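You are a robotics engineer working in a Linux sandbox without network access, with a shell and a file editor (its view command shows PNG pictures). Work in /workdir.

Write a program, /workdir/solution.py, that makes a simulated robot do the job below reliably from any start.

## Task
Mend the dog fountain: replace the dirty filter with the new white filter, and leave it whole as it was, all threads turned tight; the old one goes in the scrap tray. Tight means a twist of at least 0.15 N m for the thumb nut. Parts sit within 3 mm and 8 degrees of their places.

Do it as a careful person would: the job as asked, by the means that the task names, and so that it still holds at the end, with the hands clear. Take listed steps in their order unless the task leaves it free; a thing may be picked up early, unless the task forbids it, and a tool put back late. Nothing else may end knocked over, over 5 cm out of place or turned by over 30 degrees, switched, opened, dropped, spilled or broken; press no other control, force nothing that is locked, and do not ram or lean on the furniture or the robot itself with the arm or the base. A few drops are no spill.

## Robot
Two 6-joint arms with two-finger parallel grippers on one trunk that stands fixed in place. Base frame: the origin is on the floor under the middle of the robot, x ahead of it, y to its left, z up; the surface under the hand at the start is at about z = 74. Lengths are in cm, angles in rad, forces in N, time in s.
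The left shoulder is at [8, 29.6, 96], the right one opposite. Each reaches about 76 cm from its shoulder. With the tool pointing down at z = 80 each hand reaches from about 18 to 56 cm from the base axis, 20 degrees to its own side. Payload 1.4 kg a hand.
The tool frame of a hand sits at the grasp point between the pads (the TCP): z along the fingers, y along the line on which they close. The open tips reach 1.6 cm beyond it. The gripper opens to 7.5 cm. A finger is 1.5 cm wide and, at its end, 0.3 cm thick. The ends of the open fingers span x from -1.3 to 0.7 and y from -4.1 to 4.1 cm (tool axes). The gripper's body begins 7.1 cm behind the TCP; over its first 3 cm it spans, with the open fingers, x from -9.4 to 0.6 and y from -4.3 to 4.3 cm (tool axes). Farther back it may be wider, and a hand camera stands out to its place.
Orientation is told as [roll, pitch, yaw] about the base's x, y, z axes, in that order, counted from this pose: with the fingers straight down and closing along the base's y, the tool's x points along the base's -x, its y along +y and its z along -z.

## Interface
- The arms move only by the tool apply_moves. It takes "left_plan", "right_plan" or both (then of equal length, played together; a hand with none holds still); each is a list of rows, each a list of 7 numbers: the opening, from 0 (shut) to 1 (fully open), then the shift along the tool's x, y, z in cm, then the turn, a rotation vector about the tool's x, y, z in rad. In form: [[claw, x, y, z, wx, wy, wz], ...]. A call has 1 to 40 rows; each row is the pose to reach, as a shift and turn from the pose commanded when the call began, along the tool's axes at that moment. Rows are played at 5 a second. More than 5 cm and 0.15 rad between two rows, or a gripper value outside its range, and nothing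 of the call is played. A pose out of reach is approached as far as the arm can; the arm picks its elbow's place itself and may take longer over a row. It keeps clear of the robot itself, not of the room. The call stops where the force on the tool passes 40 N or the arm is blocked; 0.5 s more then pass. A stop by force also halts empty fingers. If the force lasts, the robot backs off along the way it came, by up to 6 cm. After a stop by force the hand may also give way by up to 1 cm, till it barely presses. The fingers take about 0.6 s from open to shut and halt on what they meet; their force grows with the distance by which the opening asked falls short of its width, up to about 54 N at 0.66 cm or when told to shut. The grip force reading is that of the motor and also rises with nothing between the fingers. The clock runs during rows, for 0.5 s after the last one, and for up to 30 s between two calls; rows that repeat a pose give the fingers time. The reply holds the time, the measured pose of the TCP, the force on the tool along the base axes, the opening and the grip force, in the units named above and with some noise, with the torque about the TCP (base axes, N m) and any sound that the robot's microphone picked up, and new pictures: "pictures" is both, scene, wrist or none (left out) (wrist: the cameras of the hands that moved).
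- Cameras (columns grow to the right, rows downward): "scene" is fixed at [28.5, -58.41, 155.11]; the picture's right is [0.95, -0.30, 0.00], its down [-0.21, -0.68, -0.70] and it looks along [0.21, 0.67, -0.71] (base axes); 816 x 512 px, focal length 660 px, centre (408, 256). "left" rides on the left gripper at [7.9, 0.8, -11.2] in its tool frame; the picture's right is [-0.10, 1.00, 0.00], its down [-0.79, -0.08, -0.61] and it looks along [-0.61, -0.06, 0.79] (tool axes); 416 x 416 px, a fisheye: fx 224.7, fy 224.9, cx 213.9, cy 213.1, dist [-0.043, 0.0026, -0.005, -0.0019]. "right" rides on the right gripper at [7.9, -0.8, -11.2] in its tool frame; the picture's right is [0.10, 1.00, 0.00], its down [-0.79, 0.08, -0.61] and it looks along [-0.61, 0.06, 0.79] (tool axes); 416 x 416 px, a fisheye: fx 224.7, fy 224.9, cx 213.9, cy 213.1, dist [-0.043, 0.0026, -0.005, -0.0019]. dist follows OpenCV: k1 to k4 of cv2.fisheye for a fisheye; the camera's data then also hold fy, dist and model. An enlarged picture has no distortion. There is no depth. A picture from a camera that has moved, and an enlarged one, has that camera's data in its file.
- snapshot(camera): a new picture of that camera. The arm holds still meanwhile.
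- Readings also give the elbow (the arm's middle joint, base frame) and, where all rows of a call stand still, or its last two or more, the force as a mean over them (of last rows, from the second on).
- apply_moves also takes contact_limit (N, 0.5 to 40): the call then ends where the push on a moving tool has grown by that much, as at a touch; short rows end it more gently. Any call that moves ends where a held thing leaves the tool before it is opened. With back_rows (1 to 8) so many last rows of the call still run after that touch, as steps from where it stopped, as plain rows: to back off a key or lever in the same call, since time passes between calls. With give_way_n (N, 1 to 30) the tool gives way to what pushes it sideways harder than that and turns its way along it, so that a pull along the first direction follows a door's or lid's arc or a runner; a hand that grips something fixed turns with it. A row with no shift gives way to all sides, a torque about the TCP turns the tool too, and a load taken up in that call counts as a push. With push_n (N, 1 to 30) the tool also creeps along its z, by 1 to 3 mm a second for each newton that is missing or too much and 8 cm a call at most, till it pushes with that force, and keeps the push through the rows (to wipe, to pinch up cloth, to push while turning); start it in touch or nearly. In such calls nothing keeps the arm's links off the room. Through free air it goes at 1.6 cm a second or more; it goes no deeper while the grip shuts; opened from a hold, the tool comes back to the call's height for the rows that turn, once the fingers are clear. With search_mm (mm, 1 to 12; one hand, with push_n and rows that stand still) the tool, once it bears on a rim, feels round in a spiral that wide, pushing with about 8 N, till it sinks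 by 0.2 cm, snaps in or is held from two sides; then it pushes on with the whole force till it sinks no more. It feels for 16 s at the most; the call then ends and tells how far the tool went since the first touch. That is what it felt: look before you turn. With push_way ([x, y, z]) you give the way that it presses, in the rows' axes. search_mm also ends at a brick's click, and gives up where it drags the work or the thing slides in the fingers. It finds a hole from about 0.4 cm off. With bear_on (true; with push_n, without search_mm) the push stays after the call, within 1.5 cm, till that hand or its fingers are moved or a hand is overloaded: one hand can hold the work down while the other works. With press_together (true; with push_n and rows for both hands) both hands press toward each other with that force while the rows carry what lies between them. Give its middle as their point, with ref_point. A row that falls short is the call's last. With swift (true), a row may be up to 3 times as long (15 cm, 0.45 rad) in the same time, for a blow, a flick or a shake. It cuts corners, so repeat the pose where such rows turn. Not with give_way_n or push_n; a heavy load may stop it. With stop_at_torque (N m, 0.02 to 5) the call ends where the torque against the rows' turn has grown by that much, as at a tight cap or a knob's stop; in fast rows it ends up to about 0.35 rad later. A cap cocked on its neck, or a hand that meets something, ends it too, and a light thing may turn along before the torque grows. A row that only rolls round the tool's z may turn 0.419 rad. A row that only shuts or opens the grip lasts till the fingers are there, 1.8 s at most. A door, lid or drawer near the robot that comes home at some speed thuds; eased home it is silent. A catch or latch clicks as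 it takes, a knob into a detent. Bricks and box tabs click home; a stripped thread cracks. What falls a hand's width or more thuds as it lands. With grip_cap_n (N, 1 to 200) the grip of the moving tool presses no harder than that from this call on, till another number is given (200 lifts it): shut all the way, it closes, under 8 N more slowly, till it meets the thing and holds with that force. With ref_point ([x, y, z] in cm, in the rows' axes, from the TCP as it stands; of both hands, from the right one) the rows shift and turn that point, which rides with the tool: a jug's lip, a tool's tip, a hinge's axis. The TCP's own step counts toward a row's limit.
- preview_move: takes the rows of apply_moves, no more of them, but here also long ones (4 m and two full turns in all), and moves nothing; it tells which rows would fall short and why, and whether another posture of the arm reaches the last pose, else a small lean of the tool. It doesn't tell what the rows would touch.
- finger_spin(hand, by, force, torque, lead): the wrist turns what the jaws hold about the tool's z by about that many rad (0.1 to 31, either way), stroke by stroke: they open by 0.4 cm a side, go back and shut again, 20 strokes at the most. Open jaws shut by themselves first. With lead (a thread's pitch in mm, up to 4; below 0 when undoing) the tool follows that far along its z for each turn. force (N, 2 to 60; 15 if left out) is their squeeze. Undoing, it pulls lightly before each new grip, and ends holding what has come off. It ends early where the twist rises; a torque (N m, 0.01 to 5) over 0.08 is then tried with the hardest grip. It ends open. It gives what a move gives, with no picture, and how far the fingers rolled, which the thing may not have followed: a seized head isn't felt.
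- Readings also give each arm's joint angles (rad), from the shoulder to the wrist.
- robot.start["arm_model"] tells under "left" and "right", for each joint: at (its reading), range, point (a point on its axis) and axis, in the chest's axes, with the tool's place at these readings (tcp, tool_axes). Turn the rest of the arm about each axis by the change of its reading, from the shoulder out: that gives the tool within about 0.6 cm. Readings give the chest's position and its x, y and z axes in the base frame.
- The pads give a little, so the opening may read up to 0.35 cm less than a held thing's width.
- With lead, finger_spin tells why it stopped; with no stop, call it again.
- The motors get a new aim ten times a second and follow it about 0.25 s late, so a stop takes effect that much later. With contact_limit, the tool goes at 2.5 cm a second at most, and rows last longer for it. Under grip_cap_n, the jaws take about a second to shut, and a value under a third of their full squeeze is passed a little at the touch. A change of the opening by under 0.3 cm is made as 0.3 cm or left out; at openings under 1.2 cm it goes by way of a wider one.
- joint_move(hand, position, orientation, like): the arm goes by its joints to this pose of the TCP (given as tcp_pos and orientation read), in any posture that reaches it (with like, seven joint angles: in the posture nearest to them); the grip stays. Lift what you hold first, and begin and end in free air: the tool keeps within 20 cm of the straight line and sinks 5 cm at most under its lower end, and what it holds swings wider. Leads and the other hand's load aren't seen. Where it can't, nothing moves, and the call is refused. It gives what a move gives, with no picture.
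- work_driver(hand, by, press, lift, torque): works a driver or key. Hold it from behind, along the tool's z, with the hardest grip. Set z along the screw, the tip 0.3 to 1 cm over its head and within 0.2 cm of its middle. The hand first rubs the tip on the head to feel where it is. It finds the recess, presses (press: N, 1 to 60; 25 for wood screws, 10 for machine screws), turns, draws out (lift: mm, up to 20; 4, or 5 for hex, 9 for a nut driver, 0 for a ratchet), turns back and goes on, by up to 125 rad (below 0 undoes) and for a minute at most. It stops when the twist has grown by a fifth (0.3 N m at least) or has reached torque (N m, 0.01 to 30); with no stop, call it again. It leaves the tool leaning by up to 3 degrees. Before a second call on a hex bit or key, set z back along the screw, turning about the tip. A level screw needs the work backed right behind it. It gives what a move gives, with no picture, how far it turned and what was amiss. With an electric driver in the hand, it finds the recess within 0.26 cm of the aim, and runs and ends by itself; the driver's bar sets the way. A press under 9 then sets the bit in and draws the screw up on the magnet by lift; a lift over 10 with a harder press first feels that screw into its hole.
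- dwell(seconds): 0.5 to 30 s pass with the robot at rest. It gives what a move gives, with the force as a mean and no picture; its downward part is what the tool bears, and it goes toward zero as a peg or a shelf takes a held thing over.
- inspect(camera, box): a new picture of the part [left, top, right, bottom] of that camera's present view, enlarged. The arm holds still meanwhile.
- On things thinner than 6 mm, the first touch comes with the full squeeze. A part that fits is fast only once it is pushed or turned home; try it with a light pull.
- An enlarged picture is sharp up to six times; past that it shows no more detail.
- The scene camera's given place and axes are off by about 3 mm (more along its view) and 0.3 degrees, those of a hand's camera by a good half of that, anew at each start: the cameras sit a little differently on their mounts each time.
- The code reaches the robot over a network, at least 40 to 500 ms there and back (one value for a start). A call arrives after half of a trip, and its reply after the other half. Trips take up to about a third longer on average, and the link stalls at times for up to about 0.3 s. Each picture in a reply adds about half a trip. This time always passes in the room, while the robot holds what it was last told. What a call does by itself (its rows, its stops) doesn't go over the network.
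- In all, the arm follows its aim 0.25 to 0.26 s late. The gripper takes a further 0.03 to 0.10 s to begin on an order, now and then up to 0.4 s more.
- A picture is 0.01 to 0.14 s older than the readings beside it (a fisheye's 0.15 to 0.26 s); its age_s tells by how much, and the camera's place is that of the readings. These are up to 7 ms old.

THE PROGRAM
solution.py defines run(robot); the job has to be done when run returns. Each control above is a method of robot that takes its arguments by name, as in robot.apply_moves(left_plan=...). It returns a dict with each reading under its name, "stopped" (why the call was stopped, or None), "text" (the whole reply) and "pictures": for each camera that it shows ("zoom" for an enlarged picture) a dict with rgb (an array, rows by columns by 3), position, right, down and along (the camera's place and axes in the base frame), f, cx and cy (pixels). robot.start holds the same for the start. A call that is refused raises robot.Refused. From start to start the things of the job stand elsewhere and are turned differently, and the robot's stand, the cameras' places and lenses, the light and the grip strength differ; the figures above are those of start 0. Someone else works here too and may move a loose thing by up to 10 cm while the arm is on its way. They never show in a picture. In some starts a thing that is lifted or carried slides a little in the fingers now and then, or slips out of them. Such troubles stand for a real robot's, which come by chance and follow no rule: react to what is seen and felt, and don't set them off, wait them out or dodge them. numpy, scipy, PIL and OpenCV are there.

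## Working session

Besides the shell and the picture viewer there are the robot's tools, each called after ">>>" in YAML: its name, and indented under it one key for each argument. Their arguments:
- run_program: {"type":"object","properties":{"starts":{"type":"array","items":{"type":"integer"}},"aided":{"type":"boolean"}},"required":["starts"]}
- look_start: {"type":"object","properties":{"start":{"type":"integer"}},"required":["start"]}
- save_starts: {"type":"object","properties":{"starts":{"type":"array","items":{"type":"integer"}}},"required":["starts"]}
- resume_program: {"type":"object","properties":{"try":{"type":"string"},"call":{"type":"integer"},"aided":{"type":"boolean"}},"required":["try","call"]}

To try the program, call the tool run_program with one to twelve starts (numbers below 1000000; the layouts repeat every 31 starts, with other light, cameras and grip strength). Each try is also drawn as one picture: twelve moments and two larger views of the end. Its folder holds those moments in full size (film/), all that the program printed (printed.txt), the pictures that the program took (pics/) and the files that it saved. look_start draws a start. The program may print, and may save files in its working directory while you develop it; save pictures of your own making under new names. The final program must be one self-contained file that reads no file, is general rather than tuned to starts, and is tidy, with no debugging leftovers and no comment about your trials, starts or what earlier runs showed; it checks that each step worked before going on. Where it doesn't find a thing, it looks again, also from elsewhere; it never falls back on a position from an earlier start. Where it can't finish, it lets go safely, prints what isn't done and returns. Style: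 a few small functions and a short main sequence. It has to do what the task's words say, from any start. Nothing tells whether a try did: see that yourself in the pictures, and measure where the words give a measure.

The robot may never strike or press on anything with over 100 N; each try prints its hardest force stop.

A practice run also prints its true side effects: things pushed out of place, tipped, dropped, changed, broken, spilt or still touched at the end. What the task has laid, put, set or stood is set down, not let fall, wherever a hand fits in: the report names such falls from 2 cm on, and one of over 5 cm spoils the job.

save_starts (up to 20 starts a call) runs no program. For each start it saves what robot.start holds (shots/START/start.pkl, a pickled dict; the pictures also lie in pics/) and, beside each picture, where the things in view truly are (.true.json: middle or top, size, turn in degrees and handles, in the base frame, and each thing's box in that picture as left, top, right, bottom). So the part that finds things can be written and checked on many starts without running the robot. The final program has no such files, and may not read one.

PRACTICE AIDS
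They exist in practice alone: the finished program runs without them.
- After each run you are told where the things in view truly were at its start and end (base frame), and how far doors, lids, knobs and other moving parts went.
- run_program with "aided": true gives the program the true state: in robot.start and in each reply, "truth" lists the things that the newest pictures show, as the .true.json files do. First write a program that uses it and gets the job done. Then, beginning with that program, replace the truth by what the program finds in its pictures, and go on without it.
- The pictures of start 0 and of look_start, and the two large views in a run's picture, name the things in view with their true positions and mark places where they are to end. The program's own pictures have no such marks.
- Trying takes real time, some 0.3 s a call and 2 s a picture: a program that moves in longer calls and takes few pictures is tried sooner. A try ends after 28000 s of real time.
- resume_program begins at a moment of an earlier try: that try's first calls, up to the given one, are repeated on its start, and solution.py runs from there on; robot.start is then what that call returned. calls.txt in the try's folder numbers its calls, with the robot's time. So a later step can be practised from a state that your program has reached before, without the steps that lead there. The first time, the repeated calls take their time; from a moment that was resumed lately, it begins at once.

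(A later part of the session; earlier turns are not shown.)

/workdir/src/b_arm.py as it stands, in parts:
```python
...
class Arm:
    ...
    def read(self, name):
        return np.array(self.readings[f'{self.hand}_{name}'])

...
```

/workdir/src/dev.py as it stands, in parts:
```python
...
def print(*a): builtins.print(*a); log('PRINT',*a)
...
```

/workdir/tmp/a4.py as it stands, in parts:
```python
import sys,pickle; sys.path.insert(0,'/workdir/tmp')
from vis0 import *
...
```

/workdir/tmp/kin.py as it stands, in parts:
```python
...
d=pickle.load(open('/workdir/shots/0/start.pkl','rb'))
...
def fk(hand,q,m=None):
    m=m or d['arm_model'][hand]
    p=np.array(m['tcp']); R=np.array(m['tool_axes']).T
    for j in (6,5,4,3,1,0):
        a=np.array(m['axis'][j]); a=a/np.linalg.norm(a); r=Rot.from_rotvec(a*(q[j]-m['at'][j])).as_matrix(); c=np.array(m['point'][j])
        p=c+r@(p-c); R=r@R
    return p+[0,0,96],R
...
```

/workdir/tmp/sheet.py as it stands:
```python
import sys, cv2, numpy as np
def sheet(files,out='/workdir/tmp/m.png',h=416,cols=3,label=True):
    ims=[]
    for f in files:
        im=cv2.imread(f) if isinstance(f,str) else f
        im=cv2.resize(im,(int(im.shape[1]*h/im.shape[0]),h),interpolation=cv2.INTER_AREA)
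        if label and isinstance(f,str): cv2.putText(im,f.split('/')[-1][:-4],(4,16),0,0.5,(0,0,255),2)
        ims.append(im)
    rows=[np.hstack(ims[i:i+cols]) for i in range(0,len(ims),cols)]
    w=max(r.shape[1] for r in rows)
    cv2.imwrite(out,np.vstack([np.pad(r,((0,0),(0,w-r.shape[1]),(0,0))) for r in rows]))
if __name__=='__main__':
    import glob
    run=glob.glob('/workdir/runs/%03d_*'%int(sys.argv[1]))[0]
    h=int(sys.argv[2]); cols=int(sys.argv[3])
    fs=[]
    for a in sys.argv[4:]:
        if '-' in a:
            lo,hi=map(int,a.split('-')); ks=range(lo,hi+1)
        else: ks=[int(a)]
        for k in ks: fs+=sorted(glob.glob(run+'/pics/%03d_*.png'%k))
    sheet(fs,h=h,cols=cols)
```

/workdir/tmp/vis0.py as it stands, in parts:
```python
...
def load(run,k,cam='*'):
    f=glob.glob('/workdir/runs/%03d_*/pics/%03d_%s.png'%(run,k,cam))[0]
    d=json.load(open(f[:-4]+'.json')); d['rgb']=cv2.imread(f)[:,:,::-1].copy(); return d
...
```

```bash
cd /workdir; cat > tmp/a5.py <<'EOF'
import sys,pickle,glob; sys.path.insert(0,'/workdir/tmp')
import numpy as np
from scipy.spatial.transform import Rotation as Rot
from kin import fk,J
import matplotlib; matplotlib.use('Agg'); import matplotlib.pyplot as plt
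np.set_printoptions(precision=2,suppress=True,linewidth=200)
fs=sorted(glob.glob('/workdir/runs/013_*/d.pkl')); fig,ax=plt.subplots(len(fs)+1,6,figsize=(16,9))
for n,f in enumerate(fs):
    M,D=pickle.load(open(f,'rb')); m=M['left']; lag=[];Q=[];fe=[]
    for pc,Rc,p,R,q,F,T in D:
        p0,R0=fk('left',q,m); Jm=[]
        for j in J:
            qq=q.copy(); qq[j]+=1e-4; p1,R1=fk('left',qq,m); Jm.append(np.r_[p1-p0,Rot.from_matrix(R1@R0.T).as_rotvec()]/1e-4)
        lag.append(np.linalg.solve(np.array(Jm).T,np.r_[pc-p,Rot.from_matrix(Rc@R.T).as_rotvec()])); Q.append(q[J]); fe.append(p0-p)
    lag=np.degrees(lag); Q=np.degrees(Q); dq=np.diff(Q,axis=0); print(f,'fk err',np.abs(fe).max(0))
    for j in range(6):
        ax[n,j].scatter(np.clip(dq[:,j],-5,5),lag[1:,j],c=np.arange(len(dq))>=49,s=8,cmap='coolwarm'); ax[n,j].grid()
        if n==0: ax[-1,j].plot(Q[76:,j]+lag[76:,j],Q[76:,j],'.-'); ax[-1,j].grid()
plt.tight_layout(); plt.savefig('/workdir/tmp/m.png',dpi=85)
EOF
python3 tmp/a5.py
```

```text
Traceback (most recent call last):
  File "/workdir/tmp/a5.py", line 5, in <module>
    import matplotlib; matplotlib.use('Agg'); import matplotlib.pyplot as plt
    ^^^^^^^^^^^^^^^^^
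ModuleNotFoundError: No module named 'matplotlib'
```

```bash
cd /workdir; python3 - <<'EOF'
s=open('tmp/a5.py').read()
s=s.replace("import matplotlib; matplotlib.use('Agg'); import matplotlib.pyplot as plt\n","").replace("; fig,ax=plt.subplots(len(fs)+1,6,figsize=(16,9))","")
s=s[:s.index("    for j in range(6):")]+'''    for name,sl in (('near',slice(0,25)),('far ',slice(50,75))):
        l=lag[1:][sl]; d=dq[sl]; out=[]
        for j in range(6):
            a=l[d[:,j]>0.2,j]; b=l[d[:,j]<-0.2,j]; out.append('j%d mid%5.2f hw%5.2f sd%.2f'%(j,(a.mean()+b.mean())/2,(a.mean()-b.mean())/2,(a.std()+b.std())/2))
        print(name,' | '.join(out))
    if n==0:
        for i in range(76,100,1): print(i,lag[i,1:4],Q[i,1:4]-Q[76,1:4],D[i][2]-D[i][0],D[i][5])
'''
open('tmp/a5.py','w').write(s)
EOF
python3 tmp/a5.py
```

```text
/workdir/runs/013_start0/d.pkl fk err [0.07 0.09 0.07]
near j0 mid 0.08 hw 0.05 sd0.07 | j1 mid 0.03 hw 0.23 sd0.15 | j2 mid-0.07 hw 0.19 sd0.26 | j3 mid-0.01 hw 0.65 sd0.25 | j4 mid-0.02 hw 0.52 sd0.17 | j5 mid-0.07 hw 0.52 sd0.14
far  j0 mid 0.04 hw 0.04 sd0.07 | j1 mid 0.09 hw 0.35 sd0.34 | j2 mid-0.26 hw 0.23 sd0.48 | j3 mid 0.16 hw 0.76 sd0.48 | j4 mid-0.03 hw 0.52 sd0.16 | j5 mid-0.02 hw 0.46 sd0.13
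76 [-0.04 -0.45  0.3 ] [0. 0. 0.] [-0.05  0.01 -0.25] [ 1.5 -0.8 -1.9]
77 [ 0.11 -0.26  0.36] [ 0.06 -0.69  0.11] [ 0.05  0.02 -0.01] [-3.5 -0.6 -3.4]
78 [ 0.42 -0.55  0.62] [ 0.17 -1.09  0.11] [0.06 0.04 0.12] [-7.4 -1.  -2.4]
79 [ 0.54 -0.53  0.6 ] [ 0.46 -1.78  0.4 ] [0.06 0.   0.23] [-8.3 -0.5 -3.1]
80 [ 0.35 -0.22  0.48] [ 0.97 -2.69  0.8 ] [0.12 0.05 0.23] [-9.1 -0.4 -2.1]
81 [ 0.23 -0.07  0.44] [ 1.49 -3.38  1.15] [0.16 0.02 0.21] [-8.1 -0.5 -3.4]
82 [ 0.3  -0.21  0.52] [ 1.78 -3.9   1.2 ] [0.14 0.05 0.2 ] [-8.1 -0.3 -3.4]
83 [ 0.39 -0.47  0.69] [ 2.06 -4.3   1.43] [0.12 0.03 0.15] [-8.6 -0.4 -2.5]
84 [0.21 0.1  0.29] [ 2.58 -5.5   1.95] [0.16 0.07 0.27] [-4.8 -0.3 -0.2]
85 [0.02 0.17 0.19] [ 2.46 -4.98  1.95] [0.14 0.1  0.13] [ 2.9 -0.8  1.9]
86 [-0.24  0.07 -0.02] [ 2.29 -4.18  1.83] [ 0.01  0.04 -0.17] [ 8.5 -1.   1.3]
87 [-0.27 -0.04 -0.17] [ 2.01 -3.5   1.72] [-0.09  0.05 -0.27] [8.2 0.4 2.2]
88 [-0.53  0.49 -0.56] [ 1.78 -3.15  1.72] [-0.06  0.09 -0.24] [ 8.  -0.4  1.1]
89 [-0.36  0.13 -0.65] [ 1.26 -2.29  1.6 ] [-0.23  0.09 -0.3 ] [ 9.  -0.8  2.3]
90 [-0.27 -0.05 -0.45] [ 0.86 -1.66  1.32] [-0.21  0.08 -0.3 ] [ 8.2 -0.8  1.7]
91 [-0.25 -0.07 -0.5 ] [ 0.46 -0.86  1.03] [-0.24  0.06 -0.3 ] [ 9.  -1.3  2. ]
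92 [-0.32  0.03 -0.54] [ 0.17 -0.4   0.74] [-0.22  0.07 -0.3 ] [ 8.9 -0.3  1.4]
93 [-0.47  0.31 -0.67] [-0.11  0.    0.63] [-0.17  0.1  -0.29] [8.  0.5 1.9]
94 [-0.3   0.02 -0.48] [-0.52  0.63  0.4 ] [-0.2   0.03 -0.29] [8.6 0.2 1.7]
95 [-0.17 -0.19 -0.46] [-1.03  1.6   0.  ] [-0.27  0.1  -0.29] [ 8.  -0.3  1.3]
96 [-0.26  0.   -0.57] [-1.55  2.23 -0.17] [-0.24  0.04 -0.27] [ 5.9 -0.4  1.1]
97 [-0.61  0.6  -0.82] [-1.55  2.23 -0.29] [-0.12  0.04 -0.26] [ 6.4 -0.1  0.7]
98 [-0.49  0.45 -0.78] [-1.83  2.75 -0.4 ] [-0.16  0.07 -0.24] [ 8.7 -0.6  1.9]
99 [-0.4   0.25 -0.79] [-2.29  3.55 -0.69] [-0.24  0.04 -0.27] [7.7 0.  2.1]
/workdir/runs/013_start13/d.pkl fk err [0.05 0.06 0.09]
near j0 mid 0.05 hw 0.09 sd0.09 | j1 mid 0.00 hw 0.16 sd0.20 | j2 mid-0.06 hw 0.12 sd0.35 | j3 mid-0.06 hw 0.57 sd0.27 | j4 mid 0.06 hw 0.59 sd0.22 | j5 mid-0.08 hw 0.54 sd0.23
far  j0 mid-0.05 hw 0.07 sd0.10 | j1 mid-0.14 hw 0.33 sd0.33 | j2 mid 0.09 hw 0.22 sd0.59 | j3 mid-0.15 hw 0.70 sd0.42 | j4 mid-0.04 hw 0.59 sd0.13 | j5 mid 0.00 hw 0.59 sd0.09
/workdir/runs/013_start7/d.pkl fk err [0.05 0.07 0.08]
near j0 mid 0.04 hw 0.04 sd0.09 | j1 mid 0.10 hw 0.17 sd0.13 | j2 mid-0.17 hw 0.13 sd0.18 | j3 mid 0.07 hw 0.59 sd0.21 | j4 mid 0.08 hw 0.49 sd0.17 | j5 mid-0.03 hw 0.63 sd0.15
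far  j0 mid 0.02 hw 0.06 sd0.06 | j1 mid 0.18 hw 0.31 sd0.21 | j2 mid-0.35 hw 0.17 sd0.40 | j3 mid 0.10 hw 0.62 sd0.40 | j4 mid 0.02 hw 0.55 sd0.12 | j5 mid 0.00 hw 0.62 sd0.11
```

```bash
cd /workdir; ls runs/012_start0/pics | grep png | tr '\n' ' '; cat > tmp/vs.py <<'EOF'
import sys,pickle,glob,cv2,numpy as np
sys.path.insert(0,'/workdir/tmp')
from sheet import sheet
def views(run): return pickle.load(open(glob.glob('/workdir/runs/%s*/views.pkl'%run)[0],'rb'))
if __name__=='__main__':
    V={v['n']:v for v in views(sys.argv[1])}; ims=[]
    for a in sys.argv[4:]:
        if a.isdigit():
            im=V[int(a)]['rgb'][:,:,::-1].copy(); cv2.putText(im,a,(4,16),0,0.5,(0,0,255),2); ims.append(im)
        else: ims+=sorted(glob.glob('/workdir/runs/%s*/%s'%(sys.argv[1],a)))
    sheet(ims,h=int(sys.argv[2]),cols=int(sys.argv[3]))
EOF
python3 tmp/vs.py 012 380 4 'pics/0[23]*_scene.png' 24 15 32 37 45 49 86 97
```

```text
000_left.png 000_right.png 000_scene.png 002_left.png 005_left.png 006_left.png 008_left.png 010_zoom.png 015_zoom.png 017_zoom.png 020_right.png 022_right.png 023_right.png 028_right.png 029_scene.png 038_zoom.png 043_left.png 044_zoom.png 053_left.png 054_zoom.png 058_left.png 059_zoom.png 067_zoom.png 069_left.png 077_left.png 094_left.png 095_zoom.png 101_left.png 102_zoom.png 114_left.png 115_zoom.png 
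```

View /workdir/tmp/m.png

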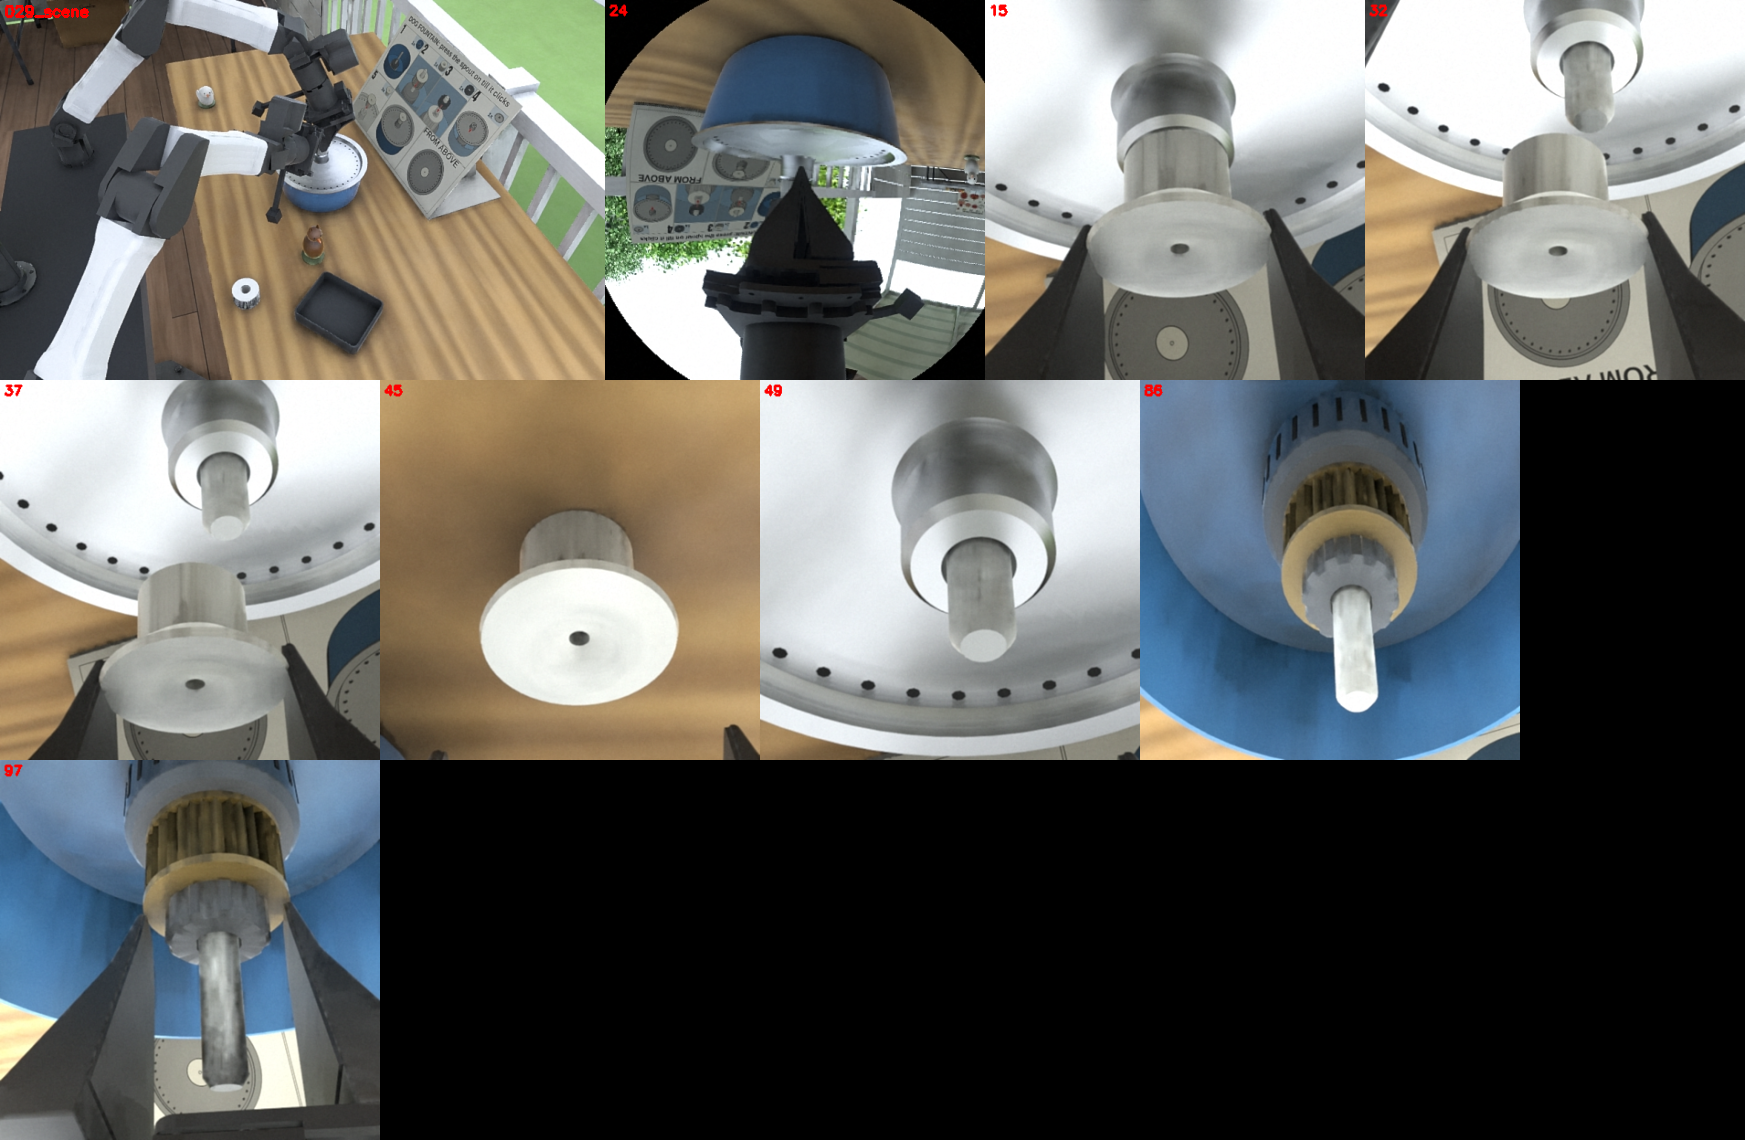

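```bash
cd /workdir && ls && cat src/a_vision.py
```

```text
pics
runs
shots
solution.py
src
start0
tmp
"""Changes the filter of the dog fountain.

Every part of the fountain is round, so a part is modelled as a few rings about one axis and
is found by fitting those rings to the edges in a picture. The left hand does the work, leaning
outward for reach; the right hand holds the fountain down and serves the scrap tray.
Lengths are in cm, angles in rad, forces in N.
"""
from collections import namedtuple

import cv2
import numpy as np
from scipy.ndimage import map_coordinates
from scipy.optimize import least_squares
from scipy.spatial.transform import Rotation

UP = np.array([0.0, 0.0, 1.0])
TABLE = 74.0

# A ring's height counts from the part's foot; sign is +1 where the inside is the brighter side,
# -1 where it is the darker one, 0 where it may be either; arc is the half that the camera sees.
Ring = namedtuple('Ring', 'radius height sign arc')
Part = namedtuple('Part', 'name radius height width grip_height seat shade rings')
Pose = namedtuple('Pose', 'foot axis')

SPOUT = Part('spout', 2.3, 3.05, 4.6, 3.0, 10.55, 'white',
             [Ring(2.3, 3.05, 0, 'far'), Ring(2.3, 2.85, 0, 'near'), Ring(0.19, 3.05, -1, 'all')])
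TRAY = Part('drinking tray', 10.4, 3.5, 3.2, 2.7, 7.0, 'white', [Ring(10.4, 1.15, 1, 'all')])
NUT = Part('thumb nut', 1.75, 1.35, 3.5, 1.2, 6.6, 'red',
           [Ring(1.68, 1.3, -1, 'far'), Ring(1.68, 0.0, -1, 'near')])
OLD_FILTER = Part('dirty filter', 2.4, 3.0, 4.8, 1.9, 3.6, 'red',
                  [Ring(2.4, 2.85, 1, 'near'), Ring(0.9, 3.0, -1, 'all')])
NEW_FILTER = Part('white filter', 2.4, 3.0, 4.8, 1.9, 3.6, 'white',
                  [Ring(2.4, 3.0, 1, 'far'), Ring(2.4, 2.85, 1, 'near'), Ring(0.9, 3.0, -1, 'all')])
TUB = Part('tub', 10.0, 12.6, 20.0, 0.0, 0.0, 'blue', [Ring(10.0, 8.0, 1, 'far'), Ring(9.72, 8.0, -1, 'all')])
HOLE_RADIUS, HOLE_HEIGHT, HOLE_COUNT = 8.18, 0.2, 36


class Trouble(Exception):
    """A step did not work."""


def unit(v):
    return v / np.linalg.norm(v, axis=-1, keepdims=True)


def turn(rotvec):
    return Rotation.from_rotvec(rotvec).as_matrix()


def circle(axis, angles):
    """Unit vectors round an axis."""
    first = unit(np.cross([0.0, 1.0, 0.0], axis))
    return np.cos(angles)[:, None] * first + np.sin(angles)[:, None] * np.cross(axis, first)


def leaning(slope):
    return unit(np.array([slope[0], slope[1], 1.0]))


class View:
    """A picture with the place and the axes of its camera."""

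    def __init__(self, picture, position=None, axes=None):
        self.rgb = picture['rgb'].astype(np.float32)
        self.position = np.array(picture['position'] if position is None else position, float)
        self.axes = np.array([picture[k] for k in ('right', 'down', 'along')] if axes is None else axes, float)
        self.focal = np.array([picture['f'], picture.get('fy', picture['f'])])
        self.centre = np.array([picture['cx'], picture['cy']]) - 0.5
        self.dist = picture.get('dist')

    def bend(self, angle):
        return 1 + sum(k * angle ** (2 * i + 2) for i, k in enumerate(self.dist))

    def project(self, points):
        c = (points - self.position) @ self.axes.T
        if self.dist is None:
            scale = 1 / np.maximum(c[..., 2], 1e-3)
        else:
            off = np.hypot(c[..., 0], c[..., 1]) + 1e-9
            angle = np.minimum(np.arctan2(off, c[..., 2]), 1.4)
            scale = angle * self.bend(angle) / off
        return c[..., :2] * scale[..., None] * self.focal + self.centre

    def rays(self, pixels):
        xy = (pixels - self.centre) / self.focal
        off = np.linalg.norm(xy, axis=-1, keepdims=True) + 1e-9
        angle = np.arctan(off)
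        for _ in range(0 if self.dist is None else 8):
            angle = off / self.bend(angle)
        return np.concatenate([xy / off * np.sin(angle), np.cos(angle)], -1) @ self.axes

    def on_plane(self, pixels, point, normal=UP):
        rays = self.rays(pixels)
        return self.position + rays * ((point - self.position) @ normal / np.minimum(rays @ normal, -1e-3))[..., None]

    def shade(self, kind):
        """The logarithm of the brightness that sets a kind of part off best."""
        value = {'white': self.rgb.min(2), 'red': self.rgb[..., 0], 'blue': self.rgb[..., 2]}[kind]
        return np.log(cv2.GaussianBlur(np.ascontiguousarray(value), (0, 0), 0.7) + 25)

    def ring_points(self, ring, pose, count):
        """Points of the visible arc of a ring, as their outward directions."""
        outward = circle(pose.axis, np.linspace(0, 2 * np.pi, count, endpoint=False))
        sight = self.position - pose.foot
        facing = outward @ unit(sight - pose.axis * (sight @ pose.axis))
        return outward[{'all': facing > -2, 'near': facing > 0.3, 'far': facing < 0.1}[ring.arc]]


def sample(image, pixels):
    return map_coordinates(image, [pixels[..., 1], pixels[..., 0]], order=1, cval=np.nan)


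def search(view, part, foot, span, step):
    """The foot, within span of a guess and at its height, whose rings show the best contrast."""
    offsets = np.arange(-span, span + 1e-6, step)
    feet = foot + np.stack(np.meshgrid(offsets, offsets, [0.0]), -1).reshape(-1, 3)
    image, scores = view.shade(part.shade), []
    for ring in part.rings:
        outward = view.ring_points(ring, Pose(foot, UP), 24)
        gap = min(max(step, 0.2), 0.7 * ring.radius)
        inner, outer = (sample(image, view.project(feet[:, None] + ring.height * UP + r * outward))
                        for r in (ring.radius - gap, ring.radius + gap))
        contrast = np.nan_to_num(inner - outer)
        scores.append(np.clip(contrast * ring.sign if ring.sign else abs(contrast), -0.4, 0.4) / 0.4)
    score = np.hstack(scores).mean(1)
    return feet[score.argmax()], score.max()


def ring_edges(view, image, part, pose, reach):
    """For points of the part's rings: the point, and the nearest strong edge across the ring."""
    found, total = [], 0
    for ring in part.rings:
        outward = view.ring_points(ring, pose, 120 if ring.radius > 0.5 else 24)
        points = pose.foot + ring.height * pose.axis + ring.radius * outward
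        pixels = view.project(points)
        across = unit(view.project(points + 0.01 * np.cross(pose.axis, outward)) - pixels)[:, ::-1] * [1, -1]
        across *= np.sign(((view.project(points + 0.01 * outward) - pixels) * across).sum(1))[:, None]
        scale = view.focal[0] / np.linalg.norm(pose.foot - view.position)
        length = max(2.0, min(reach, ring.radius) * scale)
        steps = np.arange(-length, length + 0.5, 0.5)
        line = pixels[:, None] + steps[:, None] * across[:, None]
        fall = np.nan_to_num(sample(image, line - across[:, None]) - sample(image, line + across[:, None]))
        fall = fall * ring.sign if ring.sign else abs(fall)
        best = (fall * np.exp(-(steps / length) ** 2)).argmax(1).clip(1, len(steps) - 2)
        low, mid, high = (fall[np.arange(len(best)), best + k] for k in (-1, 0, 1))
        shift = steps[best] + 0.25 * np.clip((high - low) / np.maximum(2 * mid - low - high, 1e-6), -1, 1)
        keep = mid > 0.04
        total += np.isfinite(sample(image, pixels)).sum()
        rows = np.column_stack([outward * ring.radius, np.full(len(best), ring.height), across,
                                pixels + shift[:, None] * across])
        found.append(rows[keep])
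    return np.vstack(found), max(total, 1)


def fit_rings(view, part, guess, reach=0.5, tilt=1e-3):
    """Refines a pose by the edges of its rings; gives it with the share of the rings that fit."""
    image, pose = view.shade(part.shade), guess
    start = np.r_[guess.foot, guess.axis[:2] / guess.axis[2]]
    x, scale = start, view.focal[0] / np.linalg.norm(guess.foot - view.position)
    for length in (reach, 0.6 * reach, 0.2, 0.12, 0.08):
        edges, total = ring_edges(view, image, part, pose, length)
        if len(edges) < 12:
            return guess, 0.0
        former, soft = pose.axis, max(0.6, 0.25 * length * scale)

        def misfit(x):
            axis = leaning(x[3:])
            points = x[:3] + edges[:, :3] @ turn(np.cross(former, axis)).T + edges[:, 3:4] * axis
            error = ((view.project(points) - edges[:, 6:8]) * edges[:, 4:6]).sum(1) / soft
            error = np.sign(error) * np.sqrt(np.log1p(error ** 2))
            return np.r_[error, (x - start) / [0.5, 0.5, 0.3, tilt, tilt]]

        result = least_squares(misfit, x, x_scale=[1, 1, 1, 0.1, 0.1], max_nfev=25)
        x = result.x
        pose = Pose(x[:3], leaning(x[3:]))
    return pose, (abs(result.fun[:-5]) < 1.1).sum() / total


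def dark_dots(view, size):
    """The middles of the small dark spots on a bright ground."""
    grey = view.rgb.mean(2)
    kernel = cv2.getStructuringElement(cv2.MORPH_ELLIPSE, (size, size))
    ground = cv2.morphologyEx(grey, cv2.MORPH_CLOSE, kernel)
    depth = (ground - grey) / (ground + 20)
    _, labels, stats, _ = cv2.connectedComponentsWithStats((depth > 0.22).astype(np.uint8))
    dots = []
    for label, (x, y, w, h, area) in enumerate(stats[1:], 1):
        if area >= max(2, 0.5 * w * h) and max(w, h) < min(size, 3 * min(w, h) + 2):
            rows, cols = np.nonzero(labels[y:y + h, x:x + w] == label)
            weight = depth[rows + y, cols + x] - 0.2
            dots.append([x + cols @ weight / weight.sum(), y + rows @ weight / weight.sum()])
    return np.array(dots).reshape(-1, 2)


def fit_holes(view, guess, span=2.0):
    """The pose of the drinking tray from its ring of holes, or None."""
    scale = view.focal[0] / np.linalg.norm(guess.foot - view.position)
    dots = dark_dots(view, 2 * int(0.5 * scale + 2) + 1)
    offsets = np.arange(-span, span + 1e-6, 0.25)
    grid = np.stack(np.meshgrid(offsets, offsets, [0.0]), -1).reshape(-1, 3)
    trials = []
    for rise in np.arange(-1.5, 1.6, 0.5):
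        middle = guess.foot + (HOLE_HEIGHT + rise) * guess.axis
        gap = np.linalg.norm(view.on_plane(dots, middle, guess.axis) - (middle + grid)[:, None], axis=2) - HOLE_RADIUS
        votes = np.exp(-(gap / 0.3) ** 2).sum(1)
        trials.append((votes.max(), middle + grid[votes.argmax()], abs(gap[votes.argmax()]) < 0.9))
    _, middle, near = max(trials, key=lambda trial: trial[0])
    if near.sum() < 10:
        return None
    dots = dots[near]

    def spokes(x):
        return view.on_plane(dots, x[:3], leaning(x[3:5])) - x[:3]

    def holes(x):
        angles = x[5] + np.arange(HOLE_COUNT) * 2 * np.pi / HOLE_COUNT
        return view.project(x[:3] + HOLE_RADIUS * circle(leaning(x[3:5]), angles))

    start = np.r_[middle, guess.axis[:2] / guess.axis[2]]
    x = least_squares(lambda x: np.r_[np.linalg.norm(spokes(x), axis=1) - HOLE_RADIUS, 0.3 * (x - start)[3:]],
                      start, loss='cauchy', f_scale=0.1).x
    east, north = circle(leaning(x[3:]), np.array([0, np.pi / 2])) @ spokes(x).T
    x = np.r_[x, np.angle(np.exp(1j * HOLE_COUNT * np.arctan2(north, east)).sum()) / HOLE_COUNT]
    for soft in (2.0, 1.0, 0.4):
        match = np.linalg.norm(dots[:, None] - holes(x), axis=2).argmin(1)
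        x = least_squares(lambda x: (holes(x)[match] - dots).ravel(), x, loss='cauchy', f_scale=soft).x
    good = (np.linalg.norm(holes(x)[match] - dots, axis=1) < 0.8).sum()
    if good < max(10, 0.6 * len(dots)):
        return None
    axis = leaning(x[3:5])
    return Pose(x[:3] - HOLE_HEIGHT * axis, axis)


def fingertip(red, pixel, zoom=6, half=16):
    """The pixel of a dark fingertip that points up in the picture, near a guess, or None."""
    warp = np.array([[zoom, 0, zoom * (half - pixel[0])], [0, zoom, zoom * (half - pixel[1])]])
    patch = cv2.warpAffine(red, warp, (2 * half * zoom, 2 * half * zoom), flags=cv2.INTER_CUBIC)
    dark, light = np.percentile(patch[-4 * zoom:], 10), np.median(patch[:8 * zoom])
    _, labels, stats, _ = cv2.connectedComponentsWithStats((patch < (dark + light) / 2).astype(np.uint8))
    if light < 1.6 * dark + 10 or len(stats) < 2:
        return None
    finger = 1 + stats[1:, cv2.CC_STAT_AREA].argmax()
    top = stats[finger, cv2.CC_STAT_TOP]
    cols = np.nonzero(labels[top:top + 3 * zoom] == finger)[1]
    if top < 4 * zoom or np.ptp(cols) > 7 * zoom:
        return None
    return pixel + np.array([cols.mean(), top]) / zoom - half
```

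```bash
cd /workdir && cat src/b_arm.py && cat src/dev.py && cat src/t1.py
```

```text
FINGERS_DOWN = np.diag([-1.0, 1.0, -1.0])
PINCH = np.array([-0.1, 0.0, 0.9])
TIP_MARKS = np.array([[0.55, -3.85, 1.55], [0.55, 3.85, 1.55]])
FULL_OPENING = 7.5
LEAN = np.radians(25)


class Arm:
    """One arm, whose readings are corrected by what its camera has seen.

    Its place is the point between the fingertips where a part is pinched.
    """

    def __init__(self, robot, hand, readings):
        self.robot, self.hand, self.readings = robot, hand, readings
        self.base = np.array(robot.start['arm_model'][hand]['point'][0][:2])
        self.claw = 1.0
        self.skew = np.zeros(3)
        self.rise = 0.0
        picture = robot.start['pictures'][hand]
        self.mount = (np.array(picture['position']) - self.read('tcp_pos')) @ self.read_axes

    def read(self, name):
        return np.array(self.readings[f'{self.hand}_{name}'])

    def call(self, control, **arguments):
        reply = getattr(self.robot, control)(**arguments)
        self.readings.update(reply)
        return reply

    def bearing(self, point):
        return np.arctan2(point[1] - self.base[1], point[0] - self.base[0])

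    def distance(self, point):
        return np.linalg.norm(point[..., :2] - self.base, axis=-1)

    def correction(self, point):
        """The turn from the hand's read axes to its true ones; it is fixed in the arm's plane."""
        return turn(turn(self.bearing(point) * UP) @ self.skew)

    def facing(self, point, lean=LEAN, swing=0.0):
        """Tool axes that lean outward, from the arm's base toward a point."""
        return Rotation.from_euler('xyz', [0, -lean, self.bearing(point) + swing]).as_matrix() @ FINGERS_DOWN

    @property
    def read_axes(self):
        return Rotation.from_euler('xyz', self.read('orientation')).as_matrix() @ FINGERS_DOWN

    @property
    def axes(self):
        return self.correction(self.read('tcp_pos')) @ self.read_axes

    @property
    def place(self):
        return self.read('tcp_pos') + self.rise * UP + self.axes @ PINCH

    def view_of(self, picture):
        axes = np.array([picture[k] for k in ('right', 'down', 'along')]) @ self.correction(self.read('tcp_pos')).T
        return View(picture, self.place + self.axes @ (self.mount - PINCH), axes)

    def look(self, point=None, radius=None):
        """The hand camera's whole view, or the part of it about a point, enlarged."""
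        if point is not None:
            whole = self.view_of(self.robot.start['pictures'][self.hand])
            whole.axes = self.camera_axes @ self.axes.T
            half = np.clip(radius * whole.focal[0] / np.linalg.norm(point - whole.position), 35, 130)
            middle = np.clip(whole.project(point), half, whole.rgb.shape[0] - half)
            box = [int(v) for v in np.r_[middle - half, middle + half]]
            return self.view_of(self.call('inspect', camera=self.hand, box=box)['pictures']['zoom'])
        return self.view_of(self.call('snapshot', camera=self.hand)['pictures'][self.hand])

    @property
    def camera_axes(self):
        start = self.robot.start
        axes = Rotation.from_euler('xyz', start[f'{self.hand}_orientation']).as_matrix() @ FINGERS_DOWN
        return np.array([start['pictures'][self.hand][k] for k in ('right', 'down', 'along')]) @ axes

    def calibrate_mount(self, views):
        """Places the camera on the hand by where it sees the open fingertips."""
        view = View(self.robot.start['pictures'][self.hand], self.mount, self.camera_axes)
        reds = [np.ascontiguousarray(v.rgb[..., 0]) for v in views]
        tips = []
        for guess in view.project(TIP_MARKS):
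            seen = [tip for tip in (fingertip(red, guess) for red in reds) if tip is not None]
            if not seen:
                return False
            tips.append(np.median(seen, axis=0))
        across = [np.eye(3) - np.outer(ray, ray) for ray in view.rays(np.array(tips))]
        self.mount = np.linalg.solve(sum(across), sum(a @ mark for a, mark in zip(across, TIP_MARKS)))
        return True

    def calibrate_lean(self, tray):
        """Takes up the errors of the readings, given the pose that was seen of the seated tray."""
        fix = np.cross(tray.axis, UP)
        foot = self.place + turn(fix) @ (tray.foot - self.place)
        self.skew = self.skew + turn(-self.bearing(self.place) * UP) @ fix
        self.rise += TABLE + TRAY.seat - foot[2]
        return np.array([foot[0], foot[1], TABLE])

    def play(self, steps, **options):
        """Plays (claw, place, axes) steps, counted from where the hand is read to be."""
        tcp, axes = self.read('tcp_pos'), self.read_axes
        rows = []
        for claw, place, aim in steps:
            target = place - aim @ PINCH - self.rise * UP
            rotation = Rotation.from_matrix(axes.T @ self.correction(target).T @ aim)
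            rows.append([float(v) for v in (claw, *(target - tcp) @ axes, *rotation.as_rotvec())])
        self.claw = steps[-1][0]
        return self.call('apply_moves', **{f'{self.hand}_plan': rows}, **options)

    def glide(self, place, axes=None, pace=2.5, **options):
        """One straight move that starts and ends gently."""
        start, first = self.place, self.axes
        rotvec = Rotation.from_matrix((first if axes is None else axes) @ first.T).as_rotvec()
        count = int(np.clip(np.ceil(1.5 * max(np.linalg.norm(place - start) / pace, np.linalg.norm(rotvec) / 0.13)), 1, 39))
        shares = [s * s * (3 - 2 * s) for s in np.arange(1, count + 1) / count] + [1.0]
        return self.play([(self.claw, start + s * (place - start), turn(s * rotvec) @ first) for s in shares], **options)

    def move(self, place, axes=None, within=0.5, **options):
        """Moves, and corrects for the joints' friction until the hand is near enough."""
        axes = self.axes if axes is None else axes
        for _ in range(5):
            reply = self.glide(place, axes, **options)
            turned = Rotation.from_matrix(axes @ self.axes.T).magnitude()
            if reply['stopped'] or np.linalg.norm(place - self.place) < within and turned < 0.015 + 0.05 * within:
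                break
        return reply

    def set_claw(self, opening):
        return self.play([(min(1.0, opening / FULL_OPENING), self.place, self.axes)] * 2)


# ---------------- development harness ----------------
import builtins, pickle
np.set_printoptions(precision=2,suppress=True,linewidth=220)
_log=open('log.txt','w')
def log(*a): builtins.print(*a,file=_log,flush=True)
def print(*a): builtins.print(*a); log('PRINT',*a)
TRUTH={}
_n=[0]
_SHORT={'fountain tub':'tub','white filter':'new','dirty filter':'old','thumb nut':'nut','steel drinking tray':'tray','fountain spout':'spout'}
def tr(*names):
    return ' | '.join('%s %s z%.1f y%d t%d'%(n,TRUTH[n]['centre'][:2],TRUTH[n]['foot_top_z'][0],TRUTH[n]['yaw'],TRUTH[n]['tilt']) for n in names if n in TRUTH)
def note_truth(r):
    for t in r.get('truth') or []: TRUTH[_SHORT.get(t['name'],t['name'])]=t
_call=Arm.call
def _logged(self,control,**k):
    r=_call(self,control,**k); _n[0]+=1; note_truth(r)
    import sys
    f=sys._getframe(1); st=[]
    while f and f.f_code.co_name!='run' and len(st)<7: st.append(f.f_code.co_name); f=f.f_back
    st=[s for s in st[::-1] if s not in ('play','glide','<listcomp>','<lambda>')]
    if control=='apply_moves':
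        extra=[l for l in r['text'].split('\n') if not l.startswith(('time','left_','right_','chest','stops so far','stopped in','left joints allow','right joints allow'))]
        e=np.degrees(Rotation.from_matrix(self.axes@FINGERS_DOWN).as_euler('xyz')).round(1)
        log('  #%d t%.0f'%(_n[0],r['time']),self.hand[0],'/'.join(st[-3:]),self.place,e,'F',self.read('ft_force'),'Tz',self.read('torque')[2],'w',self.read('grip_width'),(r['stopped'] or '')[:150],extra or '')
    return r
Arm.call=_logged
VIEWS=[]
_look=Arm.look
def _look2(self,*a,**k):
    v=_look(self,*a,**k); v.n=_n[0]; v.hand=(self.hand,self.place,self.axes); v.truth=dict(TRUTH); VIEWS.append(v); return v
Arm.look=_look2
def dump():
    pickle.dump([dict(v.__dict__,rgb=v.rgb.astype(np.uint8)) for v in VIEWS],open('views.pkl','wb'))
def overlay(view,part,pose,tag):
    im=cv2.resize(view.rgb.astype(np.uint8)[:,:,::-1],None,fx=2,fy=2,interpolation=cv2.INTER_CUBIC)
    for ring in part.rings:
        o=view.ring_points(ring,pose,60 if ring.radius>0.5 else 8)
        for u in view.project(pose.foot+ring.height*pose.axis+ring.radius*o): cv2.circle(im,(int((2*u[0]+0.5)*16),int((2*u[1]+0.5)*16)),16,(0,0,255),-1,cv2.LINE_AA,4)
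    cv2.imwrite('o%03d_%s.jpg'%(getattr(view,'n',0),tag),im)
def tz(n): t=TRUTH[n]; return np.array([*t['centre'][:2],t['foot_top_z'][0]])
def run(robot):
    try: go(robot)
    finally: dump()
def go(robot):
    note_truth(robot.start)
    rd=dict(robot.start); L=Arm(robot,'left',rd); R=Arm(robot,'right',rd)
    c=tz('tub'); views=[View(robot.start['pictures']['left'])]
    ax=L.facing(c); u=unit(np.r_[c[:2]-L.base,0])
    L.move(c-8*u+23*UP,ax,1); views.append(L.look())
    L.move(c+18.5*UP,ax,1); views.append(L.look()); m=L.mount
    log('mount',L.calibrate_mount(views),L.mount-m)
    for i in range(2):
        t=fit_holes(L.look(),Pose(c+7*UP,UP)); c=L.calibrate_lean(t); log('tray',t,c,np.degrees(L.skew),L.rise,tr('tub'))
        L.move(c+16.5*UP,ax,0.3)
    L.look(c+10*UP,4.5)
    L.set_claw(6.2)
    L.move(c+(SPOUT.seat+SPOUT.grip_height)*UP,ax,0.12); L.look(c+12*UP,4.5)
    L.set_claw(0); L.look(c+12*UP,4.5); log(tr('tub','spout'))
    # right hand
    views=[View(robot.start['pictures']['right'])]
    if R.place[2]<95: R.move(np.r_[R.place[:2],98],within=2)
    w=unit(np.r_[c[:2]-R.base,0]); rax=R.facing(c,np.radians(55))
    R.move(c-17*w+18*UP,rax,1); views.append(R.look()); R.move(c-11*w+15*UP,rax,1); views.append(R.look()); m=R.mount
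    log('mount',R.calibrate_mount(views),R.mount-m)
    t=fit_holes(R.look(),Pose(c+7*UP,UP)); log(t)
    cr=R.calibrate_lean(t); log('tray',t,cr,np.degrees(R.skew),R.rise)
    R.set_claw(0); R.move(cr-6*w+10.5*UP,rax,0.3); R.look(); robot.snapshot(camera='scene')
    R.glide(cr-6*w+7*UP,rax,contact_limit=5); R.glide(R.place-0.4*UP)
    p=L.place
    for i in range(1,6): L.glide(p+0.4*i*UP,ax)
    L.look(L.place-1.5*UP,4.5); log(tr('tub','tray','spout'))
    R.glide(R.place+5*UP-3*w); R.move(np.array([30,-15,98.]),R.facing(np.array([30,-15])),2)
    L.move(c+17.5*UP,ax); L.look(); L.look(L.place-3*UP,4.5); log(tr('tub','tray','spout'))
    v=np.array([-u[1],u[0],0]); park={'spout':c-13*u+13*v,'tray':c+24*v-2*u,'nut':c-15*u-10*v}
    def put(part,foot,z):
        a=L.facing(foot); L.move(foot+z*UP,a); L.move(foot+(part.grip_height+1)*UP,a,0.3)
        L.glide(foot+(part.grip_height-0.8)*UP,a,contact_limit=5); L.set_claw(part.width+1.4); L.glide(L.place+4*UP); L.look(); L.look(foot+1.5*UP,4); L.move(foot+z*UP,a,1)
    put(SPOUT,park['spout'],17.5); log(tr('spout'),park['spout'])
    L.move(c+16*UP,ax); t=fit_holes(L.look(),Pose(c+7*UP,UP)); log(t,tr('tray')); L.look(c+11*UP,3.5)
    L.set_claw(4.6); L.move(t.foot+TRAY.grip_height*UP,ax,0.12); L.look(c+10*UP,4); L.set_claw(0); log(fit_holes(L.look(),t),tr('tray','tub'))
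    for i in range(3): L.glide(np.r_[t.foot[:2],L.place[2]+1.5],ax)
    L.move(c+16.8*UP,ax); log(fit_holes(L.look(),Pose(L.place-2.7*UP,UP)),tr('tray','tub'))
    put(TRAY,park['tray'],16.8); log(tr('tray'),park['tray'])
    L.move(c+17*UP,ax); v1=L.look(); p,q=fit_rings(v1,TUB,Pose(c,UP),tilt=0.05); log('tub',p,q,tr('tub')); overlay(v1,TUB,p,'tub'); L.look(c+8*UP,5.5)
    L.set_claw(4.6); L.move(p.foot+11*UP,ax,0.2); L.move(p.foot+(NUT.seat+NUT.grip_height)*UP,ax,0.1)
    v1=L.look(); p,q=fit_rings(v1,TUB,p,tilt=0.05); log('tub',p,q,tr('tub','nut')); L.look(c+8*UP,5.5)
    def arc(claw,a0,a1,z):
        n=int(np.ceil(abs(a1-a0)/0.14)); g=np.r_[p.foot[:2],z]
        return L.play([(claw,g,turn(a*UP)@ax) for a in list(np.linspace(a0,a1,n+1)[1:])+[a1]])
    z=TABLE+NUT.seat+NUT.grip_height
    for k in range(14):
        arc(L.claw,0 if k==0 else 0.7,-0.7,z); L.move(np.r_[p.foot[:2],z],turn(-0.7*UP)@ax,0.12); L.set_claw(0)
        if k==0:
            for a in np.arange(-0.7,0.6,0.2): arc(0,a,a+0.2,z); L.look(); log(tr('tub','nut'))
        else: arc(0,-0.7,0.7,z)
        L.set_claw(4.6)
        v1=L.look(); p,q=fit_rings(v1,TUB,p,tilt=0.05); log('tub',p,round(q,2),tr('tub','nut'))
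        z=L.place[2]*0+TRUTH['nut']['foot_top_z'][0]+NUT.grip_height
    L.look(c+8*UP,5.5)
```

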